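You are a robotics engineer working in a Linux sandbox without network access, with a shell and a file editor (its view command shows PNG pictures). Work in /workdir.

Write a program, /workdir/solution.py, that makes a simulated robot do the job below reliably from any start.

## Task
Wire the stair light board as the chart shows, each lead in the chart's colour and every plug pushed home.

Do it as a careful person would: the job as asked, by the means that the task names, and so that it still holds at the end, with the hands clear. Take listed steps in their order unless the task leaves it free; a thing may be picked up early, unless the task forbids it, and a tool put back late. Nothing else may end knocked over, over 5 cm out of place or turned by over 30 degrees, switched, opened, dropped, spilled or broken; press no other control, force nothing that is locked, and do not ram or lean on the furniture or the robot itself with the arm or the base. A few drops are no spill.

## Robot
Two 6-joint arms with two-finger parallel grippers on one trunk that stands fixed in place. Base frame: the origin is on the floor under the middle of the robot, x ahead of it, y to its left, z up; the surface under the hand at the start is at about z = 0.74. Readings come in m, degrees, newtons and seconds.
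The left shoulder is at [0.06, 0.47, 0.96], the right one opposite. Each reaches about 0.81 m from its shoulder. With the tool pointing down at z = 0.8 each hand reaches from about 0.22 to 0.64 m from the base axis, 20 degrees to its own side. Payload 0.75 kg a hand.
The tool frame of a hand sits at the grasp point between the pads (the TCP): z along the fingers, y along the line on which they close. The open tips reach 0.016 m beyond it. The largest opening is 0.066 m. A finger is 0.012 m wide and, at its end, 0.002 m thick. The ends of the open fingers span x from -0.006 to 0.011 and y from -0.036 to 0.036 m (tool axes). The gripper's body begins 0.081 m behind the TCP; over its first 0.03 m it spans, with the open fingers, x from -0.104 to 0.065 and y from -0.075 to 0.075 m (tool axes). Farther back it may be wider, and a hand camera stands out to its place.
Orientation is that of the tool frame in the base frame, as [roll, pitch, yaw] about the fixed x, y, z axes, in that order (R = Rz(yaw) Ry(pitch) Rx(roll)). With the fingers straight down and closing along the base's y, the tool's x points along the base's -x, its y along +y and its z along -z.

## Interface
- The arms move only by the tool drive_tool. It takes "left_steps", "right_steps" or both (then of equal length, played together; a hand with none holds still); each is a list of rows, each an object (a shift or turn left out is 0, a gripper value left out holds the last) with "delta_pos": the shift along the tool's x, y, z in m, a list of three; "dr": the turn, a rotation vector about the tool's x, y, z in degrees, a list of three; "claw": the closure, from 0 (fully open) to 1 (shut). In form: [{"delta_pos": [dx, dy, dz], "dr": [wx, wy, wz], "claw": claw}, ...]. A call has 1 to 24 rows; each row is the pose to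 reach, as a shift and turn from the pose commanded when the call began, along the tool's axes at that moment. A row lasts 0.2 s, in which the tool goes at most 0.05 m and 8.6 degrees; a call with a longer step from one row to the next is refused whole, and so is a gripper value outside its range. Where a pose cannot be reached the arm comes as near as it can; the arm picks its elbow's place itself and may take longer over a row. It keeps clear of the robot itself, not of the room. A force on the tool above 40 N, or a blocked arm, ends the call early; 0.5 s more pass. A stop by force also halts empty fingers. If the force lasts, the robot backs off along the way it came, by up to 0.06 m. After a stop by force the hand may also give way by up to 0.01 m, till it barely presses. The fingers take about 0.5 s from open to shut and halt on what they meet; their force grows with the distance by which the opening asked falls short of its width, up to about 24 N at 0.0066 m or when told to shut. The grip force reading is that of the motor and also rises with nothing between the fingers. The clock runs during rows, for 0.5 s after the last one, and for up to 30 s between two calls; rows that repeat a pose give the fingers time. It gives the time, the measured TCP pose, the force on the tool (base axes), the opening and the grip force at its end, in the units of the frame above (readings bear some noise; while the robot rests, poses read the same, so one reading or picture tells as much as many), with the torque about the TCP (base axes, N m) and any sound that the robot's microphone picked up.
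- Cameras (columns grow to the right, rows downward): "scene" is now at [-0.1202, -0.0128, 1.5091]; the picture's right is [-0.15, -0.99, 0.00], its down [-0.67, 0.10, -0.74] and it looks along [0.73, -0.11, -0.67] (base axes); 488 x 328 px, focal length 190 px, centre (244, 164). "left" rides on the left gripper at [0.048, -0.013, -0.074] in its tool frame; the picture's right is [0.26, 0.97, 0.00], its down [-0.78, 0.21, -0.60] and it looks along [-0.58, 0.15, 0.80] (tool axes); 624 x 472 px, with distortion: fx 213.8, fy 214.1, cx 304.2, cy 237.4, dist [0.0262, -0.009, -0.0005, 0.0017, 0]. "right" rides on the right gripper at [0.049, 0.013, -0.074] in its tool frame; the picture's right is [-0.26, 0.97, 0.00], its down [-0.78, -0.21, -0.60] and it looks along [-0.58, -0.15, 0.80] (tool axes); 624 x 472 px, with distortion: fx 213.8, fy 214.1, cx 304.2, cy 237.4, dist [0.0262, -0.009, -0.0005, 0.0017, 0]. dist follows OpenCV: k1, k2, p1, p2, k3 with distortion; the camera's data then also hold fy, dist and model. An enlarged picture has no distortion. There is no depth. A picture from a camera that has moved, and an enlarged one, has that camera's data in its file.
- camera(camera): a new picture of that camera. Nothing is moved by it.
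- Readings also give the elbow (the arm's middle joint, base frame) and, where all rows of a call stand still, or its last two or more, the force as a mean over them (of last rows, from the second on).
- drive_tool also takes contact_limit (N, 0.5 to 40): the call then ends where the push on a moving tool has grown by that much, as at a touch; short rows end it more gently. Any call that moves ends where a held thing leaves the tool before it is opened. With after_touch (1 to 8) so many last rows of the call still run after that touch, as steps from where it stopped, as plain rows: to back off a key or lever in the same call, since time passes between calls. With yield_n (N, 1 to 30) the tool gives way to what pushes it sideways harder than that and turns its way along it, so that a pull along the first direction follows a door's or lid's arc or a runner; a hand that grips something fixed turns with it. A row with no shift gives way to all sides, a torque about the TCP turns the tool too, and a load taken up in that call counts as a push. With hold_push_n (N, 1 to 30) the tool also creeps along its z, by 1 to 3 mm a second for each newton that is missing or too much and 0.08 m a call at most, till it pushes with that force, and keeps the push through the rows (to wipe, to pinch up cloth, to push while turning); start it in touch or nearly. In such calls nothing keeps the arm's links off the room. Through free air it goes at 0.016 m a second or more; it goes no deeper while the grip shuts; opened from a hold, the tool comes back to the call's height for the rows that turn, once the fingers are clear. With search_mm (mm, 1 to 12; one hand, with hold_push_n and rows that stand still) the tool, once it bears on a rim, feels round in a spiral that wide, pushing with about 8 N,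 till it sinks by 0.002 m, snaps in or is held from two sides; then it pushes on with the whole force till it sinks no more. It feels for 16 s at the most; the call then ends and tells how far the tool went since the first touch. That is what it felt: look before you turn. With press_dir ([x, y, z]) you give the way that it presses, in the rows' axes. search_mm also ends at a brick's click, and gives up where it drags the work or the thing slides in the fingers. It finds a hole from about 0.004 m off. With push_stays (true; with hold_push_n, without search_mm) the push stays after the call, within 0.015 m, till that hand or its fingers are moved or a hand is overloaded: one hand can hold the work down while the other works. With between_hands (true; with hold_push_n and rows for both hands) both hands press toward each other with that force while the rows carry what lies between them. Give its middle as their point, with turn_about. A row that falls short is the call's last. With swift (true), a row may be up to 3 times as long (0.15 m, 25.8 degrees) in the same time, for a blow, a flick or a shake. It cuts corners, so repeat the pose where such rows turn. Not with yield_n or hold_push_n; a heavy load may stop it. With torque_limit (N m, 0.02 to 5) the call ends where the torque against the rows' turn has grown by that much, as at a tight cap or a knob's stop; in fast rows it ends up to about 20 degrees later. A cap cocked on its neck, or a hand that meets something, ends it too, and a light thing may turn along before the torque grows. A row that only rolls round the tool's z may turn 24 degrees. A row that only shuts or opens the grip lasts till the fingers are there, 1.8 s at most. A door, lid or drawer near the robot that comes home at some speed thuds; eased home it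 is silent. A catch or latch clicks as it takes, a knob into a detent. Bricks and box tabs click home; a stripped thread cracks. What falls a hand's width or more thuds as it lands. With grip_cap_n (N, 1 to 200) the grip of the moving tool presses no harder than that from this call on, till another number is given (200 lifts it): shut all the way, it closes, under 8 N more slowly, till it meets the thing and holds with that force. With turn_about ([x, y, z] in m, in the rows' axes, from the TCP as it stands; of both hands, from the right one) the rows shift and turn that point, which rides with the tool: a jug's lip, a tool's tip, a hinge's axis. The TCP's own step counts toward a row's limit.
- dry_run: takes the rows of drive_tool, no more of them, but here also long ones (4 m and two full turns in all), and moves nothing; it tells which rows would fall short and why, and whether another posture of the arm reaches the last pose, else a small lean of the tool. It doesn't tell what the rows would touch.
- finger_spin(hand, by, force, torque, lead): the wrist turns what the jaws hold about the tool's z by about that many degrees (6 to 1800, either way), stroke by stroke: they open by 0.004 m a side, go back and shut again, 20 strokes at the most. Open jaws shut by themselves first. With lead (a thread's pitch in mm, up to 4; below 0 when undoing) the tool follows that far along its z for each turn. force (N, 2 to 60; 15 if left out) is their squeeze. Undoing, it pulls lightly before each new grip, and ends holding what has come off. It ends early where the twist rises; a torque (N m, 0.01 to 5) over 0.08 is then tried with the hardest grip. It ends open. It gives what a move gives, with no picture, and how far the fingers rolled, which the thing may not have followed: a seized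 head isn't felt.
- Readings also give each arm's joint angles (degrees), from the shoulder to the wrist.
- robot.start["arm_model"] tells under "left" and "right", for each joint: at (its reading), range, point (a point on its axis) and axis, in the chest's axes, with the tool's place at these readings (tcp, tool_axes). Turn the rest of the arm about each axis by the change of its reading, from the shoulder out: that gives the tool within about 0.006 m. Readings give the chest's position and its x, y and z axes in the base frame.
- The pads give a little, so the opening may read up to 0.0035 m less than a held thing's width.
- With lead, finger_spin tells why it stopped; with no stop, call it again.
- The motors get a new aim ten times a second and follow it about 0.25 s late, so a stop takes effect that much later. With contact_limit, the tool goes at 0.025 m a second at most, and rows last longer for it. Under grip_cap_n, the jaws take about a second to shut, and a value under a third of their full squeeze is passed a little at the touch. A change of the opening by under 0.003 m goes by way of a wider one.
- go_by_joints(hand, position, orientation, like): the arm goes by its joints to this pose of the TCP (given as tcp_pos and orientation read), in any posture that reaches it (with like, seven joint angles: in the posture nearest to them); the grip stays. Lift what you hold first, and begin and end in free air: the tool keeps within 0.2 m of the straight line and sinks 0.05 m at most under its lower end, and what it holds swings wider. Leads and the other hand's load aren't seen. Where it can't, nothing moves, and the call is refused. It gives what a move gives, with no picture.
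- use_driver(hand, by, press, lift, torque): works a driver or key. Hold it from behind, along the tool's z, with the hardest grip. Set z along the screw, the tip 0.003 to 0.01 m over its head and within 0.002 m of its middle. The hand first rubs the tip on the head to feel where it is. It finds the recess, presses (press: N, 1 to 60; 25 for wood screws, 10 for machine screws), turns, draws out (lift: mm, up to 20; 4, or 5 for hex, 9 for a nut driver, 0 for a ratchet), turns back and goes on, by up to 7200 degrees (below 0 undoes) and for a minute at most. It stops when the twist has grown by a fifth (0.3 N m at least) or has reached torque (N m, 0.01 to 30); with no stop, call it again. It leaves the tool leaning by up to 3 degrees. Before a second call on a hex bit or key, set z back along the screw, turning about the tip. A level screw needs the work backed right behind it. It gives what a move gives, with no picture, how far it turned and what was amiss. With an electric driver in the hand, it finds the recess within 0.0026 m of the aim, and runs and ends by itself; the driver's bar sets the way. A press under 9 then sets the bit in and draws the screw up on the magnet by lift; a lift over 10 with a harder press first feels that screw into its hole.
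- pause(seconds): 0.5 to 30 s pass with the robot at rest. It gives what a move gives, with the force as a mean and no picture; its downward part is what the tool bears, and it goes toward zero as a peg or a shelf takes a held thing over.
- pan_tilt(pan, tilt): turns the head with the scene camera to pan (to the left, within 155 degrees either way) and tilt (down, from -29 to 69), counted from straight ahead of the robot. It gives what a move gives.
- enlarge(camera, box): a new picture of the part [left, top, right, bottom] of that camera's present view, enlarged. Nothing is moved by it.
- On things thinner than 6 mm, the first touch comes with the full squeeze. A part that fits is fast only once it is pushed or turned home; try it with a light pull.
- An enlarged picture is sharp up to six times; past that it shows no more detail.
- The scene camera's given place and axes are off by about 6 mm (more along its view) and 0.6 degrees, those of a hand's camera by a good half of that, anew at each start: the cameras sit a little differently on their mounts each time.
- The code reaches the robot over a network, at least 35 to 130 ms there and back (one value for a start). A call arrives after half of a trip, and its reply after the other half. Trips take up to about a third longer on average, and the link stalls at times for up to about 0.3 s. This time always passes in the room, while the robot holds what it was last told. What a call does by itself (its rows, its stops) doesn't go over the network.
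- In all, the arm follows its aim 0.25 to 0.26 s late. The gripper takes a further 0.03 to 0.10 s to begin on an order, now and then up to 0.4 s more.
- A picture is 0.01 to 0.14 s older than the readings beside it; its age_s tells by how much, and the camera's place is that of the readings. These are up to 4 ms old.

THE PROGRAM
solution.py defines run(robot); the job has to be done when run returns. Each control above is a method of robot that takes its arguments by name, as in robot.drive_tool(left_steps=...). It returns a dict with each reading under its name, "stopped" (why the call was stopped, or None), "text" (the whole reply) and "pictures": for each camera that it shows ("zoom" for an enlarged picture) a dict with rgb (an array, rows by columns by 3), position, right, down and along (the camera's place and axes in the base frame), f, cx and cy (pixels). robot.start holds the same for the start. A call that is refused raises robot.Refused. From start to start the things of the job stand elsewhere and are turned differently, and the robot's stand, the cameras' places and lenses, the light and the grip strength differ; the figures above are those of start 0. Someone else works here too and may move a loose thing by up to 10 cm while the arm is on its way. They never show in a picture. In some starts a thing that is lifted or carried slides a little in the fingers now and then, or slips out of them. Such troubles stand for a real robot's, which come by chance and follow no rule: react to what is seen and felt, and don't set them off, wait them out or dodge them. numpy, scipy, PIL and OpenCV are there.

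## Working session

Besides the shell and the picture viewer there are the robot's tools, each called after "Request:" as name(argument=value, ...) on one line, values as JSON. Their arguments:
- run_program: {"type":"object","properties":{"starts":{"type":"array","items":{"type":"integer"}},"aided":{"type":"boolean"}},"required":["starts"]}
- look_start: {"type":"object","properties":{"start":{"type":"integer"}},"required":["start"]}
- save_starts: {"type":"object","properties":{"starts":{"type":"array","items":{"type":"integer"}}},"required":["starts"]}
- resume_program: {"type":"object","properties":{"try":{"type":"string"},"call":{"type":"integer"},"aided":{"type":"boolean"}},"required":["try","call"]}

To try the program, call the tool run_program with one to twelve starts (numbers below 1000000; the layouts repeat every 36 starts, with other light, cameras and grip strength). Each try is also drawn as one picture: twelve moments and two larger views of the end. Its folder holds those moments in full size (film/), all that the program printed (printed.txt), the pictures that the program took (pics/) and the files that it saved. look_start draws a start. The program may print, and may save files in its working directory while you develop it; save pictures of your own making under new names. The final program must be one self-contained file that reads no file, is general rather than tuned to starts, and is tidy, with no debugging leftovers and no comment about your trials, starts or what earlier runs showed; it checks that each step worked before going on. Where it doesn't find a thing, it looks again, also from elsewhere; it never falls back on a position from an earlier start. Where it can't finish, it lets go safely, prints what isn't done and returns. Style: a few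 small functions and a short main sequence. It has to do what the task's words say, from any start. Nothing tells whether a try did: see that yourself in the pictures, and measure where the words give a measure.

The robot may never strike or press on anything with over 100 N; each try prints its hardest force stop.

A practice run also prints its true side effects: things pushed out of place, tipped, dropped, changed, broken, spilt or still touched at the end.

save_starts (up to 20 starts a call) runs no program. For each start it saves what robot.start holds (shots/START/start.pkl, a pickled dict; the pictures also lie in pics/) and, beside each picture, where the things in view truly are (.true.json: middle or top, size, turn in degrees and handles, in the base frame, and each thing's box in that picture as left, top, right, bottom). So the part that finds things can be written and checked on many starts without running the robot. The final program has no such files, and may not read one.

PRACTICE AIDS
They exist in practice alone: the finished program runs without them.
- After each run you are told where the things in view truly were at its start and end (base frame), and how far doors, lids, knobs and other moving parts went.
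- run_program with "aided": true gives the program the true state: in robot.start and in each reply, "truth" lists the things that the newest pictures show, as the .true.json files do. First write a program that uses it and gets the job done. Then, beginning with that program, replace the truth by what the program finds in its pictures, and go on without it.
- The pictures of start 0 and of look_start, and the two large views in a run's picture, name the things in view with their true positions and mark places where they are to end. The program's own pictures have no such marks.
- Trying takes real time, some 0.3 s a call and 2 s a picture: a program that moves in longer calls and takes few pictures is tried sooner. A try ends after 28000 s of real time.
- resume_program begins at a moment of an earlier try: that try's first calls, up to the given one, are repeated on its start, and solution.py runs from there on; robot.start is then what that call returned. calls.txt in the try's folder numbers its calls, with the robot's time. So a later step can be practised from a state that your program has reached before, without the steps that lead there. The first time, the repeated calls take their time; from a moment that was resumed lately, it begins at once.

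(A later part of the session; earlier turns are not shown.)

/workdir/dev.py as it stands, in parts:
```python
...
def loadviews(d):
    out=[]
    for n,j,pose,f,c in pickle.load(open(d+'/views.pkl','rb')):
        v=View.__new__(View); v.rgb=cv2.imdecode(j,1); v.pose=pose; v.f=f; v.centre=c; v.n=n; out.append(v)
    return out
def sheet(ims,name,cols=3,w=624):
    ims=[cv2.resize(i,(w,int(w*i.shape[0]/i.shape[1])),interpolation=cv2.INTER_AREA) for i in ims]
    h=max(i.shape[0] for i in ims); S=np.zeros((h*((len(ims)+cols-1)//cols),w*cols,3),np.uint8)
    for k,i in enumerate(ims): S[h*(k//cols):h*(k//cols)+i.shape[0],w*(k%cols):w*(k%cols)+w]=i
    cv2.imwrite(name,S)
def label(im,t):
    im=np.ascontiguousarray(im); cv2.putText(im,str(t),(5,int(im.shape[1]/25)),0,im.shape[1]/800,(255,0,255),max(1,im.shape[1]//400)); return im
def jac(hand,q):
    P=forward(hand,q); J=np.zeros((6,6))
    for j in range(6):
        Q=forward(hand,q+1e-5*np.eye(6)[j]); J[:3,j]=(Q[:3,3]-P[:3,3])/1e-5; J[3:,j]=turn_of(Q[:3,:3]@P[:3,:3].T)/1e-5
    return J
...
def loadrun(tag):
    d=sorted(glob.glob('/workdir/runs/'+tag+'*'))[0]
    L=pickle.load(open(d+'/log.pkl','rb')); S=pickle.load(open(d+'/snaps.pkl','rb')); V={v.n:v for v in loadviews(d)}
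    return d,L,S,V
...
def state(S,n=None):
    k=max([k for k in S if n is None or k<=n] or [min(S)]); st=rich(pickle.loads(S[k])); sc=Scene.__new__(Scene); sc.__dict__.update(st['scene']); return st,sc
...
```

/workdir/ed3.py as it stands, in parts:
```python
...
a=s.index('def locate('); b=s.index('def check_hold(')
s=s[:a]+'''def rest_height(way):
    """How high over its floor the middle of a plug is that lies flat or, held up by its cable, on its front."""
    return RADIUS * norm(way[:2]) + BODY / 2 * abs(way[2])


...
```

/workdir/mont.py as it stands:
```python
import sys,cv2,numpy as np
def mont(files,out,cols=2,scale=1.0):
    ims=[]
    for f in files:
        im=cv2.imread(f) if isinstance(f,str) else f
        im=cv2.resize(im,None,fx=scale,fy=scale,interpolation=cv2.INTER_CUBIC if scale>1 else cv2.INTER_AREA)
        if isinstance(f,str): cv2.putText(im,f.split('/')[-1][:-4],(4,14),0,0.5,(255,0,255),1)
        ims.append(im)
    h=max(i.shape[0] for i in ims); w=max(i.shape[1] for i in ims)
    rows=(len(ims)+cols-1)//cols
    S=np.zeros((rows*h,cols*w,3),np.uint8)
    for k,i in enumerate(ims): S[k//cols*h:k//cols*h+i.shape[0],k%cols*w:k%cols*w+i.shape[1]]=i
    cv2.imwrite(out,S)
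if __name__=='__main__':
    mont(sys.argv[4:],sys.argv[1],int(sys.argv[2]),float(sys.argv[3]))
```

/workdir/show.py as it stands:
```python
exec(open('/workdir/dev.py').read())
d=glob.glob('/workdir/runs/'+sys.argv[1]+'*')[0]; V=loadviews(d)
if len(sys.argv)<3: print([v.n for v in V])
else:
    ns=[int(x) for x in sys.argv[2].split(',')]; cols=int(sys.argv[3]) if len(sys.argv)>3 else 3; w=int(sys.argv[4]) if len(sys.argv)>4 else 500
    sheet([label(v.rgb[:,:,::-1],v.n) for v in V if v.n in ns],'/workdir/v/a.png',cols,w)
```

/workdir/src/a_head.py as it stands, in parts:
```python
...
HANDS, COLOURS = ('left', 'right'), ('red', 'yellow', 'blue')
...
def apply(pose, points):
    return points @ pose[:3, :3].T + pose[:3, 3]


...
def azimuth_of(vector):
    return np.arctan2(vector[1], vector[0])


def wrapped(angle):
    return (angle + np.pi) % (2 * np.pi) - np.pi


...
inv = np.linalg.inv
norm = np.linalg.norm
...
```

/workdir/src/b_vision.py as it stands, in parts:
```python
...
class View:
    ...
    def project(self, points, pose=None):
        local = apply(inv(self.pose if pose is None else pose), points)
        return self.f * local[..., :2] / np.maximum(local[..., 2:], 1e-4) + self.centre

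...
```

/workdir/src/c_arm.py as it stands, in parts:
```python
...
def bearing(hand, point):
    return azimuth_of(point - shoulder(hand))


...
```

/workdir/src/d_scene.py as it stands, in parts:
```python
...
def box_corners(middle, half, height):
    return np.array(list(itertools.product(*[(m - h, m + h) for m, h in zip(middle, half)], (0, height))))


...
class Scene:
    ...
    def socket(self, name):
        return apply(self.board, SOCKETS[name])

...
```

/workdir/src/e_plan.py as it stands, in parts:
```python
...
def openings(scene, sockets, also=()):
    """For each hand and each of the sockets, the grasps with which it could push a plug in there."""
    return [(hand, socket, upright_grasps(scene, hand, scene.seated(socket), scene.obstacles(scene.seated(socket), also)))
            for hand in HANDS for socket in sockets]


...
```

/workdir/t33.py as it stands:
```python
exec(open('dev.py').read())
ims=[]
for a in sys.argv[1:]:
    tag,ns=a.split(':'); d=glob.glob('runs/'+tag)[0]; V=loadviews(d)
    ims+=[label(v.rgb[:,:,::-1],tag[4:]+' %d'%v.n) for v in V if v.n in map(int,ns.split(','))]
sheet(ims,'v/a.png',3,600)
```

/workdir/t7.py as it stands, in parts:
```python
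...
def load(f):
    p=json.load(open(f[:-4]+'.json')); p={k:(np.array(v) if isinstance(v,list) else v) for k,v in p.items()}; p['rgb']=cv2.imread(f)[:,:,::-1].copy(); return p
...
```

```bash
cd /workdir && python3 - <<'E'
import glob,json,numpy as np
f=glob.glob('shots/0/pics/*scene.true.json')[0]; T=json.load(open(f)); print(str(T)[:600])
E
python3 t33.py 026_start27:105,143,145,146,147,182,260,298,689,690,691,692; python3 show.py 026_start27
```

```text
{'time_s': 0.0, 'things': [{'name': 'red lead', 'centre': [0.623, 0.182, 0.743], 'corners': [[0.666, 0.167, 0.742], [0.668, 0.198, 0.742], [0.566, 0.2, 0.746], [0.568, 0.158, 0.746]], 'top_z': 0.746}, {'name': 'red plug', 'centre': [0.541, 0.198, 0.746], 'size': [0.012, 0.012, 0.053], 'yaw': -87.0, 'tilt': 90, 'foot_top_z': [0.74, 0.752]}, {'name': 'red plug', 'centre': [0.543, 0.156, 0.746], 'size': [0.012, 0.012, 0.053], 'yaw': -87.0, 'tilt': 90, 'foot_top_z': [0.74, 0.752]}, {'name': 'red lead', 'centre': [0.519, -0.346, 0.743], 'corners': [[0.563, -0.356, 0.742], [0.561, -0.325, 0.742], [0
[5, 7, 9, 11, 13, 15, 17, 19, 21, 23, 25, 27, 29, 31, 33, 35, 37, 39, 41, 42, 45, 46, 47, 48, 49, 50, 51, 54, 65, 78, 83, 95, 105, 106, 107, 108, 109, 110, 114, 122, 133, 143, 144, 145, 146, 147, 148, 151, 160, 171, 182, 183, 184, 185, 186, 187, 190, 198, 208, 213, 222, 232, 235, 241, 260, 261, 262, 263, 264, 265, 268, 276, 288, 298, 299, 300, 301, 302, 303, 307, 317, 328, 339, 340, 341, 342, 343, 344, 347, 349, 356, 367, 377, 378, 379, 380, 381, 382, 386, 395, 406, 416, 417, 418, 419, 420, 421, 424, 445, 461, 462, 463, 464, 465, 466, 469, 476, 487, 497, 498, 499, 500, 501, 502, 505, 513, 527, 537, 538, 539, 540, 541, 542, 545, 551, 559, 569, 578, 584, 585, 586, 587, 588, 589, 592, 608, 609, 610, 611, 612, 613, 616, 619, 630,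 640, 650, 651, 652, 653, 654, 655, 658, 660, 667, 677, 688, 689, 690, 691, 692, 693]
```

View /workdir/v/a.png

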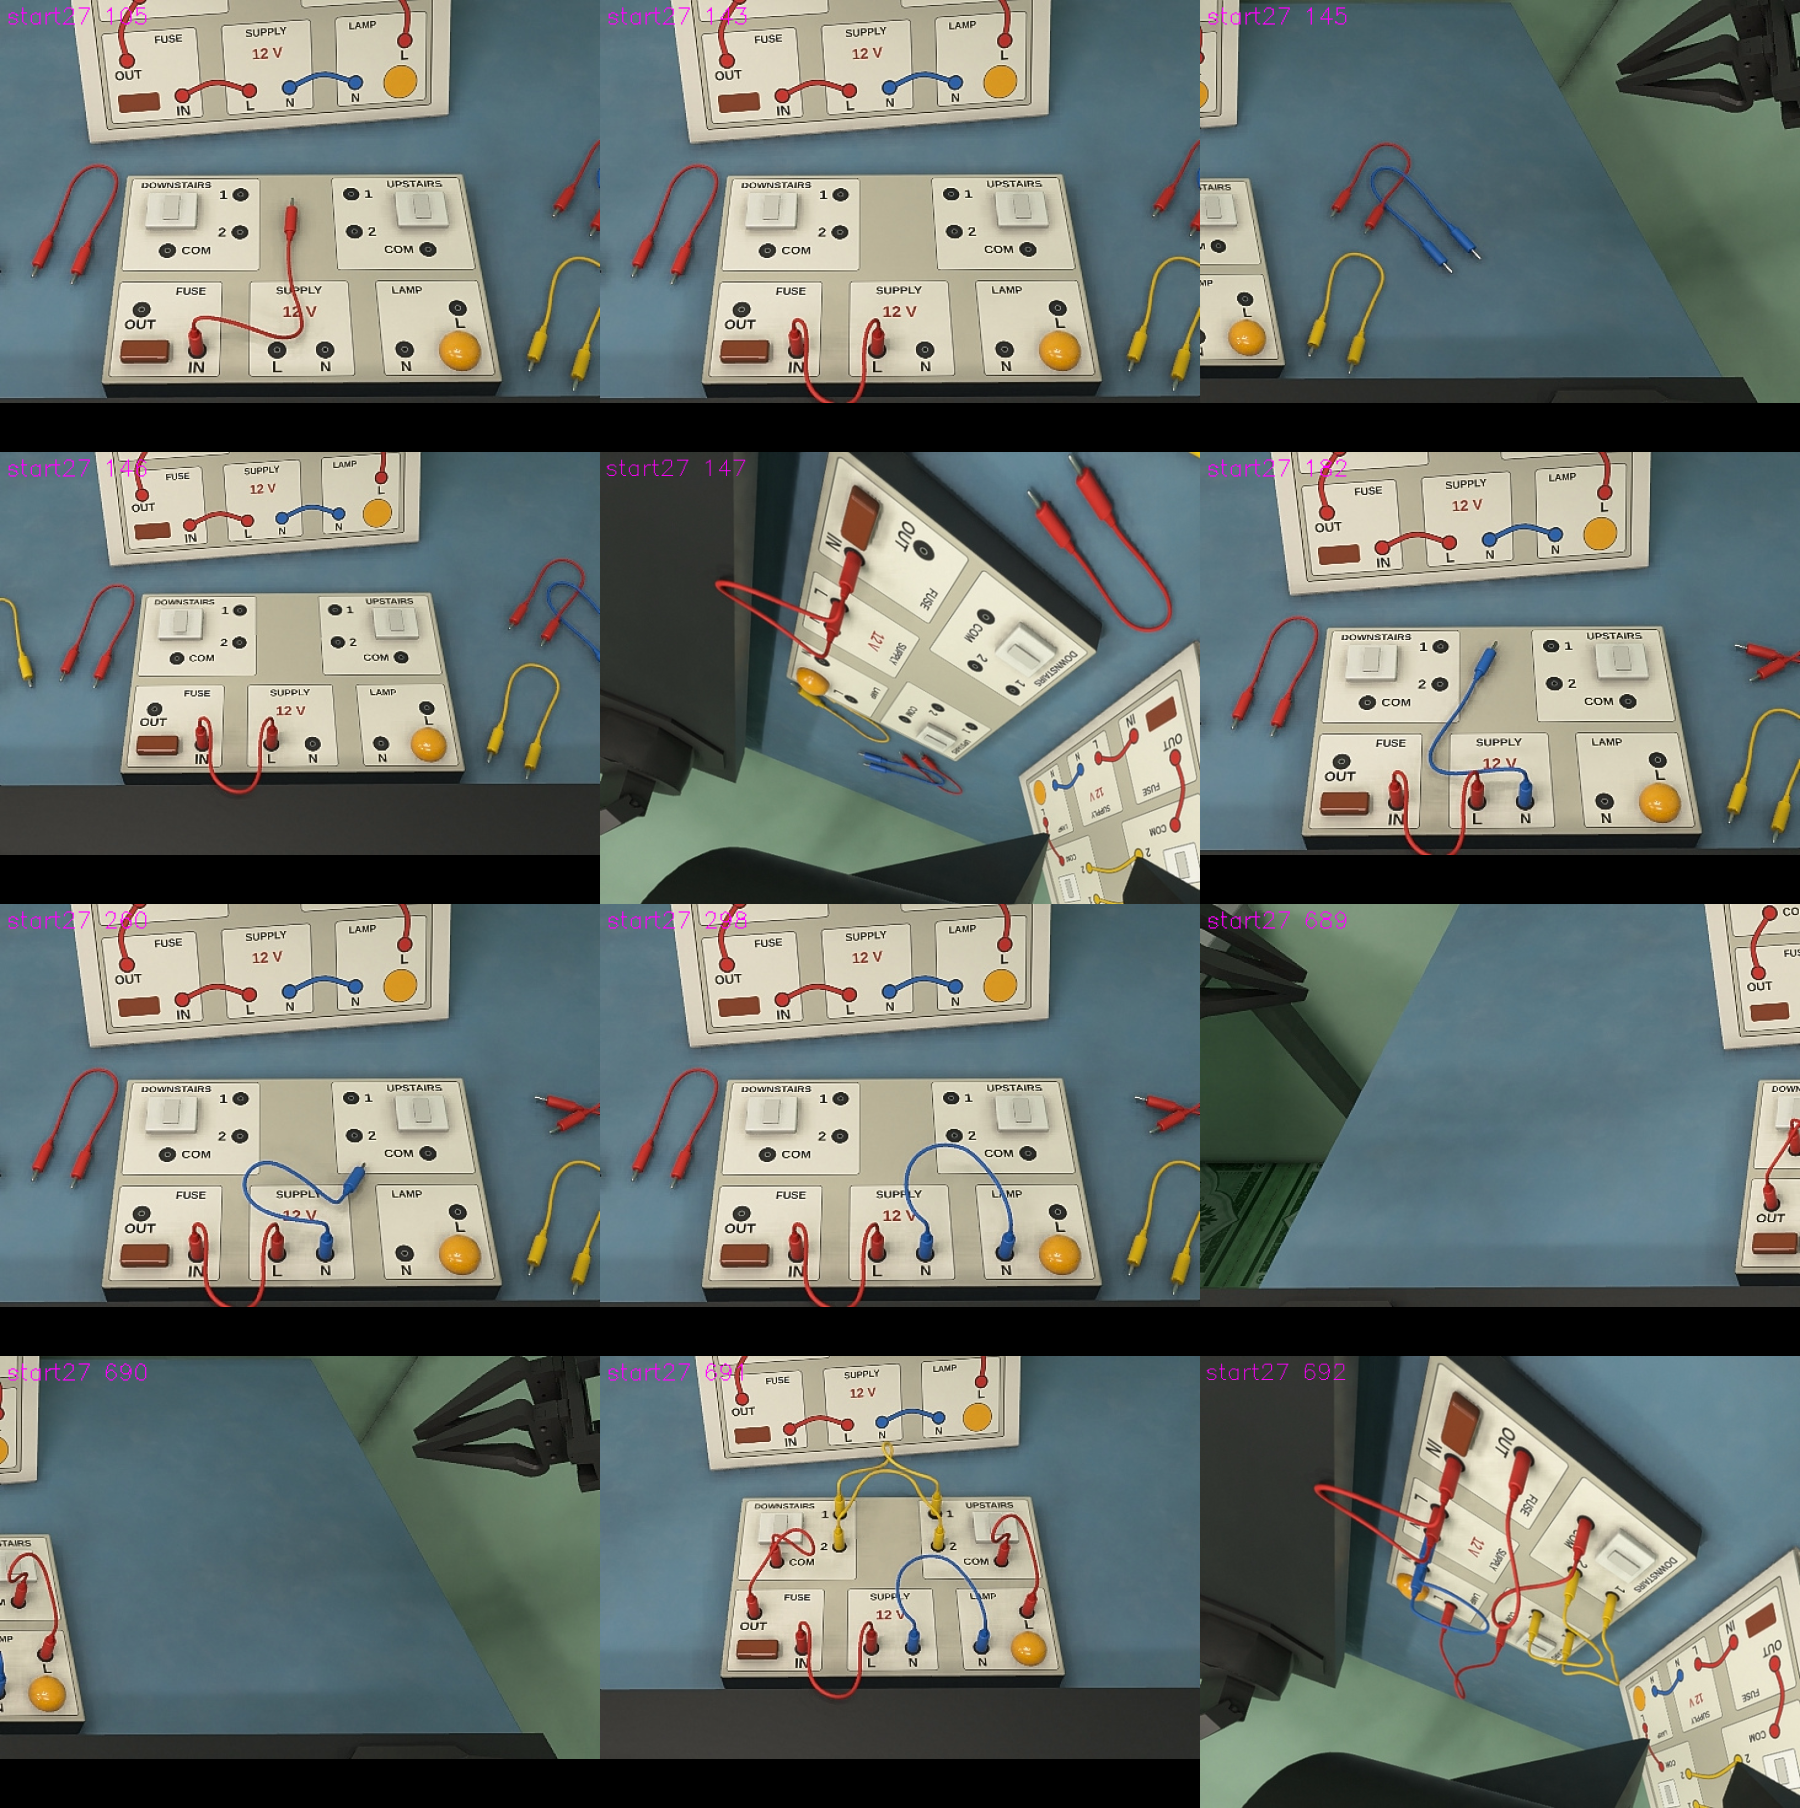

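```bash
cd /workdir && python3 - <<'E'
exec(open('dev.py').read())
xs=[]
for s in range(36):
    T=json.load(open(glob.glob(f'shots/{s}/pics/*scene.true.json')[0]))['things']
    if s==0: print([t['name'] for t in T])
    b=[t for t in T if 'stair' in t['name'] or 'board' in t['name']]
    xs.append((b[0]['centre'][0] if b else None,s))
print(xs)
ims=[]
for d in sorted(glob.glob('runs/02[3-6]_*')):
    try: L=pickle.load(open(d+'/log.pkl','rb')); V=loadviews(d); S=pickle.load(open(d+'/snaps.pkl','rb')); st,sc=state(S)
    except Exception as e: continue
    vs=[v for v in V if L[v.n-1][1].get('camera')=='scene']
    v=vs[-1]; px=v.project(apply(sc.board,box_corners((0,-0.02),(0.2,0.17),0.05))); a,b=px.min(0).astype(int).clip(0),px.max(0).astype(int)
    ims.append(label(cv2.resize(v.rgb[a[1]:b[1],a[0]:b[0],::-1],(400,280)),d[6:]+' %.2f'%sc.board[0,3]))
sheet(ims,'v/a.png',5,380)
E
```

```text
['red lead', 'red plug', 'red plug', 'red lead', 'red plug', 'red plug', 'yellow lead', 'yellow plug', 'yellow plug', 'yellow lead', 'yellow plug', 'yellow plug', 'red lead', 'blue plug', 'blue plug', 'wiring board']
[(0.501, 0), (None, 1), (None, 2), (None, 3), (None, 4), (0.426, 5), (0.378, 6), (None, 7), (0.522, 8), (None, 9), (0.494, 10), (None, 11), (None, 12), (0.482, 13), (None, 14), (None, 15), (None, 16), (None, 17), (None, 18), (None, 19), (None, 20), (None, 21), (0.385, 22), (None, 23), (0.487, 24), (None, 25), (0.475, 26), (None, 27), (None, 28), (0.539, 29), (None, 30), (None, 31), (None, 32), (None, 33), (0.502, 34), (None, 35)]
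```

View /workdir/v/a.png

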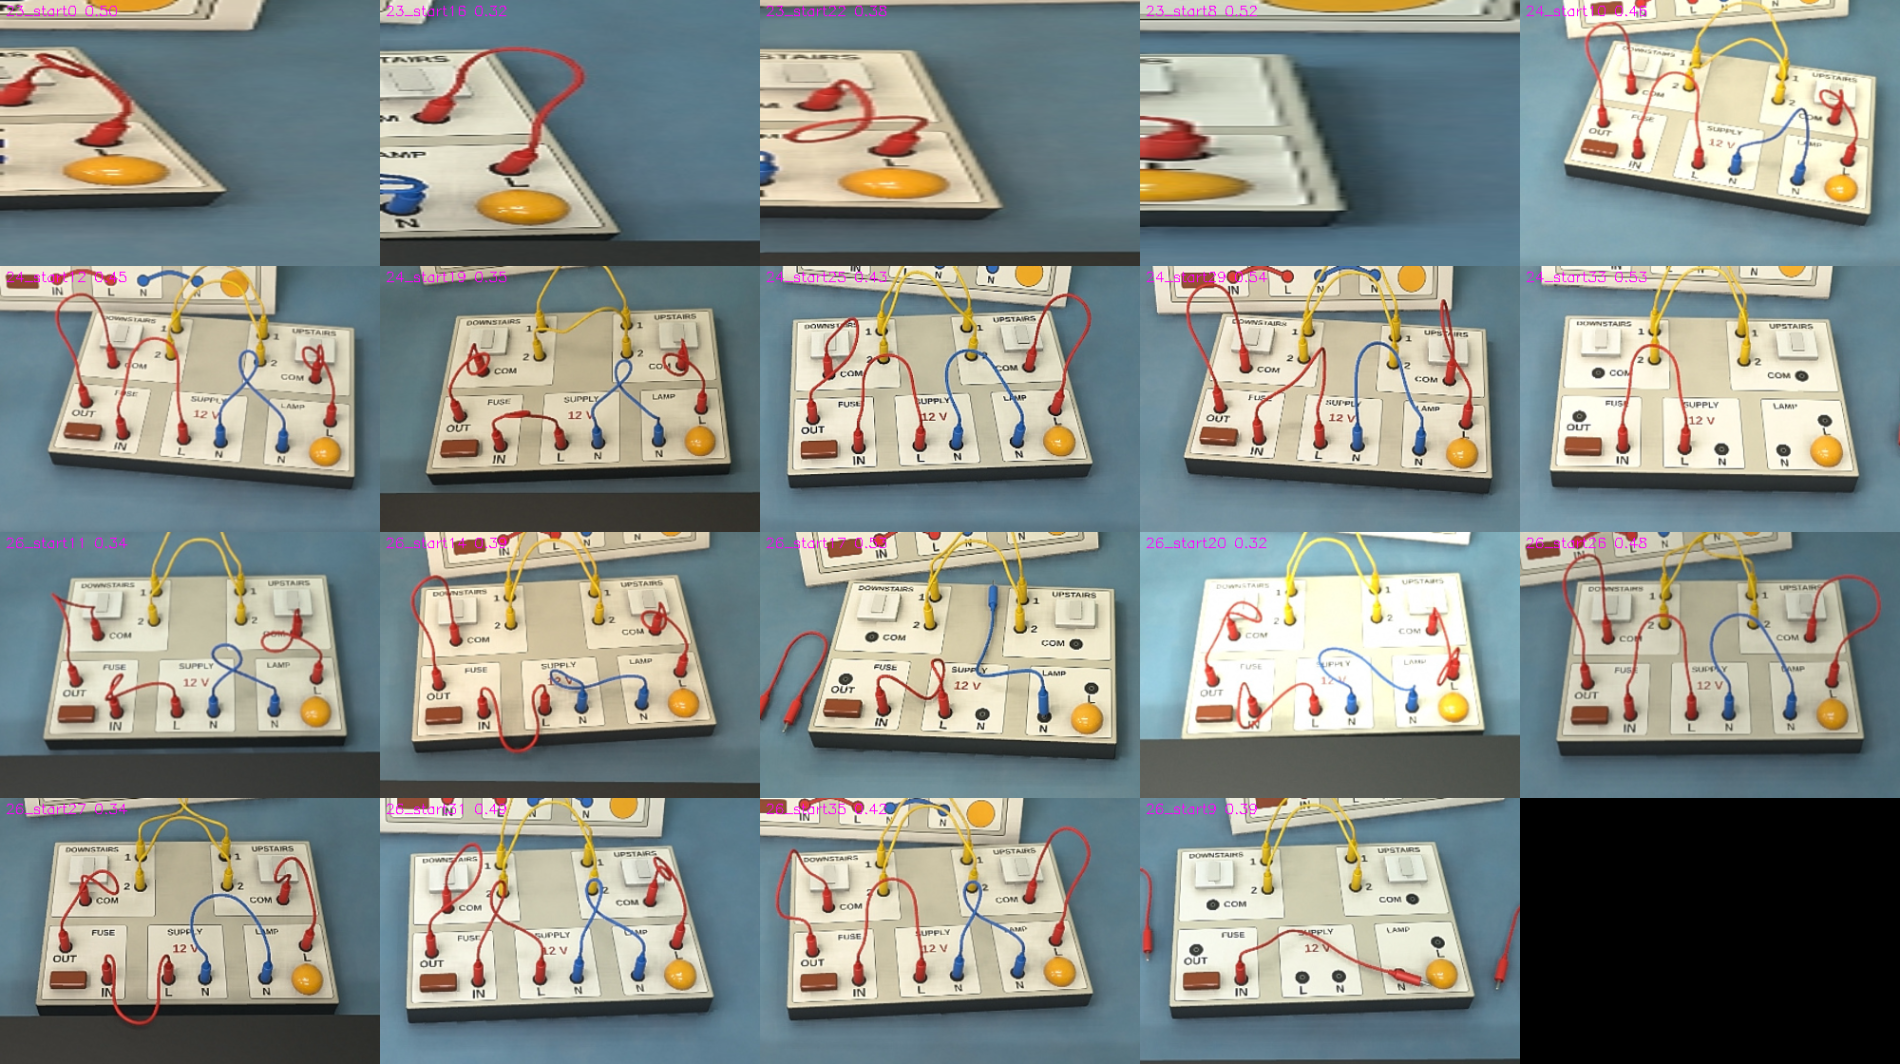

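```bash
cd /workdir && cat > t47.py <<'E'
exec(open('dev.py').read())
import re
for d in sorted(sum((glob.glob('runs/'+t+'*') for t in sys.argv[1:]),[])):
    try: L=pickle.load(open(d+'/log.pkl','rb')); S=pickle.load(open(d+'/snaps.pkl','rb')); st,sc=state(S)
    except Exception as e: continue
    last={}; plan=None
    for l in open(d+'/notes.txt'):
        m=re.match(r'\[(\d+)\] PLAN \S+ (\w+) \[(.*?)\] th(\d+).*-> (.*?) b(\d+) sw(-?\d+) \(\S+\)( L)?',l)
        if m and not m[8] and m[5] in('fuse IN','supply L','supply N','lamp N'): last['red' if m[5] in('fuse IN','supply L') else 'blue']=m
    for c,m in last.items():
        ends=('fuse IN','supply L') if c=='red' else ('supply N','lamp N')
        mid=np.mean([sc.socket(e) for e in ends],0)
        nxt=[k for k in sorted(S) if k>int(m[1])]
        if not nxt: continue
        T=[t for n in range(nxt[0]-6,nxt[0]) for t in L[n][2].get('truth') or [] if t['name']==c+' lead' and norm((np.array(t['centre'])-mid)[:2])<0.09]
        az=np.degrees(bearing(m[2],sc.socket(m[5])))+int(m[7])
        p=apply(inv(sc.board),np.array([float(x) for x in m[3].split()]))
        print(d[5:],m[1],'x%.2f'%mid[0],m[2],m[5],'az %.0f'%az,'from',(p[:2]*1000).round(),'loop',T and ((np.array(T[-1]['centre'])-mid)*1000).round(), T and 'minx %.0f'%(1000*(np.array(T[-1]['corners'])[:,0].min()-mid[0])))
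E
python3 t47.py 021 023 024 026
```

```text
021_start0 556 x0.41 right supply L az 50 from [ 76. -98.] loop [39. 41. 38.] minx -31
021_start22 421 x0.30 right supply L az 76 from [ 86. -89.] loop [40. -3. 59.] minx -0
021_start6 366 x0.29 right supply L az 63 from [80. 14.] loop [36. 18. 22.] minx -4
021_start7 431 x0.38 right supply L az 59 from [ 64. -70.] loop [42. -4. 52.] minx 0
021_start8 416 x0.44 left supply L az -29 from [ 72. -54.] loop [69. 41. 68.] minx 47
023_start0 260 x0.42 right supply N az 31 from [-42.  26.] loop [37.  9. 73.] minx -1
023_start0 338 x0.41 right fuse IN az 25 from [  59. -160.] loop [29. 14. 71.] minx -1
023_start16 83 x0.23 left fuse IN az -99 from [44. 22.] loop [ 1.  0. 79.] minx -12
023_start16 156 x0.24 right lamp N az 120 from [ -6. -19.] loop [-13.  -5.  78.] minx -36
023_start22 244 x0.29 left supply N az -82 from [-17.  42.] loop [18. 13. 84.] minx -0
023_start22 455 x0.30 left supply L az -95 from [-78. -58.] loop [18. -7. 32.] minx 2
023_start8 297 x0.44 left fuse IN az -38 from [  37. -164.] loop [22. 10. 73.] minx -1
023_start8 445 x0.43 left supply N az -18 from [  41. -176.] loop [ 8. 14. 87.] minx -0
024_start10 352 x0.39 right supply L az 53 from [76. -3.] loop [40. -3. 68.] minx -5
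024_start10 522 x0.36 right lamp N az 46 from [119.  14.] loop [ 0. -6. 90.] minx -5
024_start12 241 x0.37 right supply L az 60 from [ 81. -24.] loop [36. -1. 71.] minx -4
024_start12 319 x0.35 right lamp N az 55 from [ 99. -30.] loop [28.  4. 72.] minx -2
024_start19 90 x0.26 left fuse IN az -85 from [32. -4.] loop [-7. -3. 82.] minx -26
024_start19 356 x0.27 right lamp N az 81 from [93. -3.] loop [28.  4. 63.] minx 2
024_start25 291 x0.34 right supply L az 56 from [ 43. -22.] loop [38. -2. 59.] minx -3
024_start25 363 x0.35 right lamp N az 47 from [123.  14.] loop [35. 10. 65.] minx -3
024_start29 316 x0.46 left fuse IN az -85 from [  28. -178.] loop [  6. -23.  81.] minx 1
024_start29 394 x0.45 right supply N az 36 from [  49. -214.] loop [28.  3. 72.] minx -7
024_start33 291 x0.44 right supply L az 47 from [  37. -114.] loop [37.  2. 73.] minx 2
026_start11 89 x0.25 left fuse IN az -90 from [56. 28.] loop [-2. 12. 80.] minx -25
026_start11 304 x0.25 right lamp N az 110 from [ 49. -17.] loop [11. 11. 80.] minx 4
026_start14 320 x0.30 right supply L az 78 from [  8. -10.] loop [-22.  -7.  28.] minx -48
026_start14 394 x0.30 right lamp N az 70 from [51. 13.] loop [12. 28. 36.] minx 1
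026_start17 287 x0.45 left supply L az -27 from [106. -84.] loop [ 11. -15.  35.] minx -8
026_start20 91 x0.23 left fuse IN az -108 from [32. 54.] loop [-10.  14.  67.] minx -44
026_start20 285 x0.24 right lamp N az 127 from [-38.  41.] loop [22. 21. 57.] minx -2
026_start26 340 x0.39 right supply L az 55 from [ 85. -56.] loop [31.  3. 58.] minx -8
026_start26 420 x0.39 right lamp N az 47 from [104.  -1.] loop [27. 20. 65.] minx -6
026_start27 110 x0.25 right supply L az 97 from [-6. 54.] loop [-38.   3.  59.] minx -81
026_start27 265 x0.25 right lamp N az 90 from [ 53. -13.] loop [33. 16. 61.] minx -2
026_start31 285 x0.40 right lamp N az 40 from [ 98. -21.] loop [31.  9. 65.] minx -3
026_start31 358 x0.40 left fuse IN az -54 from [-111.   -8.] loop [19.  6. 81.] minx -1
026_start35 247 x0.33 right supply L az 57 from [ 77. -99.] loop [36. -5. 70.] minx -3
026_start35 429 x0.34 right lamp N az 48 from [ 93. -12.] loop [29.  6. 64.] minx -5
```

```bash
cd /workdir && cat > t48.py <<'E'
exec(open('dev.py').read())
for tag,n,sock in (('026_start27',110,'supply L'),('026_start27',187,'lamp N'),('026_start20',91,'fuse IN'),('026_start20',285,'lamp N')):
    d,L,S,V=loadrun(tag); st,sc=state(S,n)
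    print(tag,sock,sc.socket(sock).round(3),sc.standing)
    for hand,s,seats in openings(sc,[sock]):
        b=np.degrees(bearing(hand,sc.socket(sock))); print(hand,'bearing %.0f'%b)
        for ang in range(30,56,5):
            row={round(np.degrees(wrapped(azimuth_of(g.across)-np.radians(b)))):g.cost for g in seats if abs(np.degrees(g.angle)-ang)<1}
            print(ang,' '.join('%5.1f'%row[sw] if sw in row else '    -' for sw in range(-75,76,15)))
E
python3 t48.py
```

```text
026_start27 supply L [ 0.252 -0.013  0.776] {'fuse IN'}
left bearing -68
30   5.2   3.8   2.8   2.2   1.4     -     -     -     -     -     -
35   5.0   4.0   3.0   2.5   1.8     -     -     -     -     -     -
40   5.0   4.5   3.4   3.0   2.4     -     -     -     -     -     -
45   5.1   4.9   3.7     -     -     -     -     -     -     -     -
50   5.3   5.4   4.2     -     -     -     -     -     -     -     -
55   5.4     -     -     -     -     -     -     -     -     -     -
right bearing 67
30     -     -     -     -     -     -   0.7   0.9   1.9   3.2   4.8
35     -     -     -     -     -     -   0.9   0.8   1.7   3.0   4.7
40     -     -     -     -     -     -   1.4   0.9   1.7   3.0   4.7
45     -     -     -     -     -     -     -     -   1.7   3.0   4.7
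50     -     -     -     -     -     -     -     -   1.9   3.2   4.9
55     -     -     -     -     -     -     -     -   2.1   3.4   5.1
026_start27 lamp N [ 0.252 -0.13   0.776] {'supply L', 'supply N', 'fuse IN'}
left bearing -72
30     -   5.5   3.0   2.7   2.1     -     -     -     -     -     -
35     -   5.4   3.1   4.0   2.7     -     -     -     -     -     -
40     -   5.6   3.5   7.0   5.0     -     -     -     -     -     -
45     -   6.6   4.2     -     -     -     -     -     -     -     -
50     -   8.4   6.3     -     -     -     -     -     -     -     -
55     -     -   9.6     -     -     -     -     -     -     -     -
right bearing 60
30     -     -     -     -     -     -     -   0.9   1.8   3.1   4.9
35     -     -     -     -     -     -     -   0.8   1.7   3.0   4.8
40     -     -     -     -     -     -     -   0.9   1.7   3.0   4.8
45     -     -     -     -     -     -     -     -   2.0   3.1   4.8
50     -     -     -     -     -     -     -     -   2.4   3.3   5.0
55     -     -     -     -     -     -     -     -   3.0   3.6   5.3
026_start20 fuse IN [0.232 0.133 0.777] {'supply L'}
left bearing -63
30   5.0   3.3   2.0   2.0     -     -     -     -     -     -     -
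35   4.9   3.1   1.8   2.1     -     -     -     -     -     -     -
40   4.8   3.1   1.8     -     -     -     -     -     -     -     -
45   4.9   3.2     -     -     -     -     -     -     -     -     -
50   5.0   3.3     -     -     -     -     -     -     -     -     -
55   5.2   3.6     -     -     -     -     -     -     -     -     -
right bearing 74
30     -     -     -     -     -     -   2.1   2.3   2.9   5.2     -
35     -     -     -     -     -     -     -   2.7   3.2   5.0     -
40     -     -     -     -     -     -     -   3.0   3.5   5.1     -
45     -     -     -     -     -     -     -     -   3.9   5.7     -
50     -     -     -     -     -     -     -     -   4.4   6.4     -
55     -     -     -     -     -     -     -     -   5.0   7.3     -
026_start20 lamp N [ 0.236 -0.057  0.777] {'supply L', 'supply N', 'fuse IN'}
left bearing -72
30   4.9   3.8   2.6   2.8   2.1     -     -     -     -     -     -
35   4.8   4.1   3.0   3.8     -     -     -     -     -     -     -
40   4.8   4.6   3.3     -     -     -     -     -     -     -     -
45   4.9   5.9   4.1     -     -     -     -     -     -     -     -
50   5.1   7.2   5.3     -     -     -     -     -     -     -     -
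55   5.4     -     -     -     -     -     -     -     -     -     -
right bearing 67
30     -     -     -     -     -     -     -   1.3   2.1   3.2   4.9
35     -     -     -     -     -     -     -   2.1   2.4   3.1   4.8
40     -     -     -     -     -     -     -   1.3   2.1   3.1   4.8
45     -     -     -     -     -     -     -     -     -   3.1   4.9
50     -     -     -     -     -     -     -     -     -   3.3   5.0
55     -     -     -     -     -     -     -     -     -   3.6   5.3
```

```bash
cd /workdir && cat > t49.py <<'E'
exec(open('dev.py').read())
import re
for d in sorted(glob.glob('runs/026*'))+sorted(glob.glob('runs/024*')):
    L=pickle.load(open(d+'/log.pkl','rb')); rows={h:[] for h in HANDS}
    for l in open(d+'/notes.txt'):
        m=re.match(r'\[(\d+)\] (push|pull) (\d+)',l)
        if not m: continue
        n=int(m[1]); name,k,r,cmd=L[n-1]
        h=[x for x in HANDS if x+'_steps' in k]
        if not h or r['stopped'] or n>=len(L): continue
        h=h[0]; q=np.radians(np.delete(r[h+'_joint angles'],2)); c=L[n][3][h]
        J=jac(h,q); tau=J.T@np.r_[r[h+'_force'],r[h+'_wrist_torque']]
        rows[h].append(np.r_[tau,np.degrees(q-c)])
    for h,R in rows.items():
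        R=np.array(R); out=[]
        for j in range(6):
            a,b=np.polyfit(R[:,j],R[:,6+j],1); out.append('%.2f %+.2f (%.2f)'%(a,b,np.std(R[:,6+j]-a*R[:,j]-b)))
        print(d[5:],h[0],len(R),' | '.join(out))
E
python3 t49.py
```

```text
026_start11 l 21 0.25 +0.04 (0.13) | 0.18 +0.35 (0.13) | 0.24 +0.36 (0.17) | 0.27 -0.01 (0.37) | 0.14 -0.07 (0.28) | -2.32 -0.05 (0.38)
026_start11 r 43 0.12 +0.00 (0.13) | 0.30 +1.10 (0.24) | 0.20 +0.27 (0.20) | 0.51 -0.05 (0.49) | 0.11 -0.10 (0.25) | 0.13 +0.00 (0.47)
026_start14 l 33 0.24 -0.03 (0.16) | 0.35 +1.19 (0.47) | 0.24 +0.39 (0.21) | -0.48 +0.03 (0.44) | 0.20 -0.01 (0.31) | 3.61 -0.12 (0.48)
026_start14 r 24 0.29 -0.00 (0.14) | 0.21 +0.57 (0.21) | 0.22 +0.28 (0.20) | -0.68 -0.12 (0.48) | 0.24 +0.12 (0.31) | 0.58 +0.18 (0.56)
026_start17 l 17 -0.00 +0.07 (0.12) | 0.25 +1.13 (0.34) | 0.19 +0.31 (0.23) | 0.34 -0.23 (0.63) | 0.06 -0.20 (0.31) | 5.50 +0.21 (0.60)
026_start17 r 16 0.06 +0.11 (0.12) | 0.30 +1.29 (0.61) | 0.15 +0.49 (0.19) | 0.94 +0.23 (0.43) | 0.18 +0.19 (0.48) | 4.66 -0.36 (0.43)
026_start20 l 24 -0.03 -0.10 (0.13) | 0.30 +0.89 (0.24) | 0.22 +0.20 (0.11) | 0.23 +0.09 (0.38) | 0.23 -0.04 (0.26) | 0.56 -0.06 (0.43)
026_start20 r 46 0.09 +0.05 (0.18) | 0.31 +1.10 (0.26) | 0.22 +0.26 (0.16) | 0.31 -0.11 (0.46) | 0.16 +0.02 (0.27) | 1.74 +0.07 (0.41)
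026_start26 l 39 0.05 -0.03 (0.16) | 0.26 +1.10 (0.31) | 0.17 +0.24 (0.28) | 0.54 -0.08 (0.50) | 0.29 +0.02 (0.27) | 1.98 +0.05 (0.42)
026_start26 r 27 0.11 +0.02 (0.14) | 0.22 +0.79 (0.22) | 0.21 +0.40 (0.23) | 0.97 +0.05 (0.68) | 0.01 -0.28 (0.21) | 2.70 -0.18 (0.58)
026_start27 l 38 -0.00 -0.14 (0.14) | 0.36 +1.36 (0.46) | 0.26 +0.39 (0.22) | 0.37 +0.03 (0.49) | 0.27 +0.12 (0.41) | 2.05 -0.04 (0.45)
026_start27 r 42 0.33 +0.04 (0.23) | 0.27 +0.85 (0.21) | 0.17 +0.26 (0.17) | 1.04 -0.07 (0.53) | 0.24 -0.06 (0.23) | 2.86 +0.05 (0.50)
026_start31 l 22 0.01 -0.09 (0.14) | 0.26 +1.23 (0.26) | 0.16 +0.32 (0.19) | 1.37 -0.06 (0.58) | 0.19 -0.03 (0.23) | 4.04 -0.22 (0.50)
026_start31 r 36 0.12 -0.02 (0.16) | 0.25 +0.92 (0.27) | 0.20 +0.28 (0.22) | -0.40 -0.08 (0.60) | 0.19 -0.13 (0.31) | 0.70 -0.03 (0.57)
026_start35 l 16 -0.06 -0.04 (0.14) | 0.21 +0.72 (0.12) | 0.16 +0.40 (0.13) | 0.38 -0.11 (0.51) | 0.23 -0.10 (0.19) | 4.70 -0.11 (0.50)
026_start35 r 38 0.12 -0.04 (0.18) | 0.24 +0.78 (0.18) | 0.13 +0.08 (0.24) | 0.28 +0.07 (0.42) | 0.29 -0.09 (0.27) | 2.38 -0.11 (0.38)
026_start9 l 9 0.37 -0.10 (0.14) | 0.18 +0.54 (0.13) | 0.22 +0.51 (0.10) | -0.94 -0.01 (0.60) | 0.25 -0.14 (0.23) | 8.20 +0.07 (0.42)
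026_start9 r 7 0.41 -0.07 (0.10) | 0.22 +0.73 (0.17) | 0.22 +0.27 (0.05) | -5.42 -0.05 (0.28) | -0.05 -0.26 (0.16) | -7.95 +0.34 (0.36)
024_start10 l 13 0.12 -0.05 (0.13) | 0.14 +0.39 (0.13) | 0.23 +0.45 (0.20) | 0.62 +0.31 (0.78) | 0.11 -0.20 (0.26) | 6.82 -0.14 (0.73)
024_start10 r 57 0.19 -0.08 (0.15) | 0.25 +0.84 (0.23) | 0.16 +0.13 (0.25) | -0.28 -0.10 (0.51) | 0.20 -0.01 (0.29) | 1.34 +0.02 (0.44)
024_start12 l 16 0.16 +0.03 (0.13) | 0.22 +0.79 (0.15) | 0.23 +0.30 (0.22) | 0.20 -0.18 (0.54) | 0.19 -0.08 (0.31) | 2.06 +0.16 (0.49)
024_start12 r 24 0.11 -0.03 (0.15) | 0.15 +0.45 (0.12) | 0.23 +0.43 (0.20) | 1.45 +0.17 (0.54) | 0.20 -0.15 (0.27) | 2.78 -0.13 (0.50)
024_start19 l 21 0.19 -0.11 (0.20) | 0.14 +0.19 (0.20) | 0.20 +0.28 (0.19) | -0.31 -0.10 (0.41) | 0.29 +0.09 (0.21) | -1.53 +0.18 (0.44)
024_start19 r 47 0.08 +0.05 (0.22) | 0.26 +0.97 (0.32) | 0.21 +0.31 (0.28) | 0.65 +0.12 (0.75) | 0.24 -0.09 (0.24) | 1.79 -0.15 (0.78)
024_start25 l 30 0.05 -0.06 (0.15) | 0.32 +1.39 (0.43) | 0.19 +0.27 (0.23) | 1.29 -0.34 (0.64) | 0.26 +0.11 (0.36) | 2.76 +0.18 (0.69)
024_start25 r 27 0.22 -0.04 (0.12) | 0.17 +0.48 (0.15) | 0.17 +0.28 (0.16) | 0.30 -0.13 (0.38) | 0.10 -0.22 (0.24) | 0.65 +0.06 (0.35)
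024_start29 l 26 0.01 +0.01 (0.17) | 0.23 +0.92 (0.26) | 0.21 +0.45 (0.22) | 0.71 +0.16 (0.49) | 0.17 -0.09 (0.23) | 1.76 -0.14 (0.39)
024_start29 r 20 0.07 +0.01 (0.14) | 0.21 +0.85 (0.28) | 0.18 +0.40 (0.19) | 0.64 -0.10 (0.58) | 0.10 -0.18 (0.13) | 0.78 +0.05 (0.53)
024_start33 l 6 0.35 -0.04 (0.08) | 0.13 +0.33 (0.07) | 0.39 +0.66 (0.15) | -2.86 -0.23 (0.27) | 0.00 -0.40 (0.26) | 1.48 +0.07 (0.36)
024_start33 r 28 0.02 +0.03 (0.15) | 0.29 +1.26 (0.29) | 0.13 +0.24 (0.26) | 1.10 -0.01 (0.50) | 0.14 -0.08 (0.20) | 3.58 -0.09 (0.45)
```

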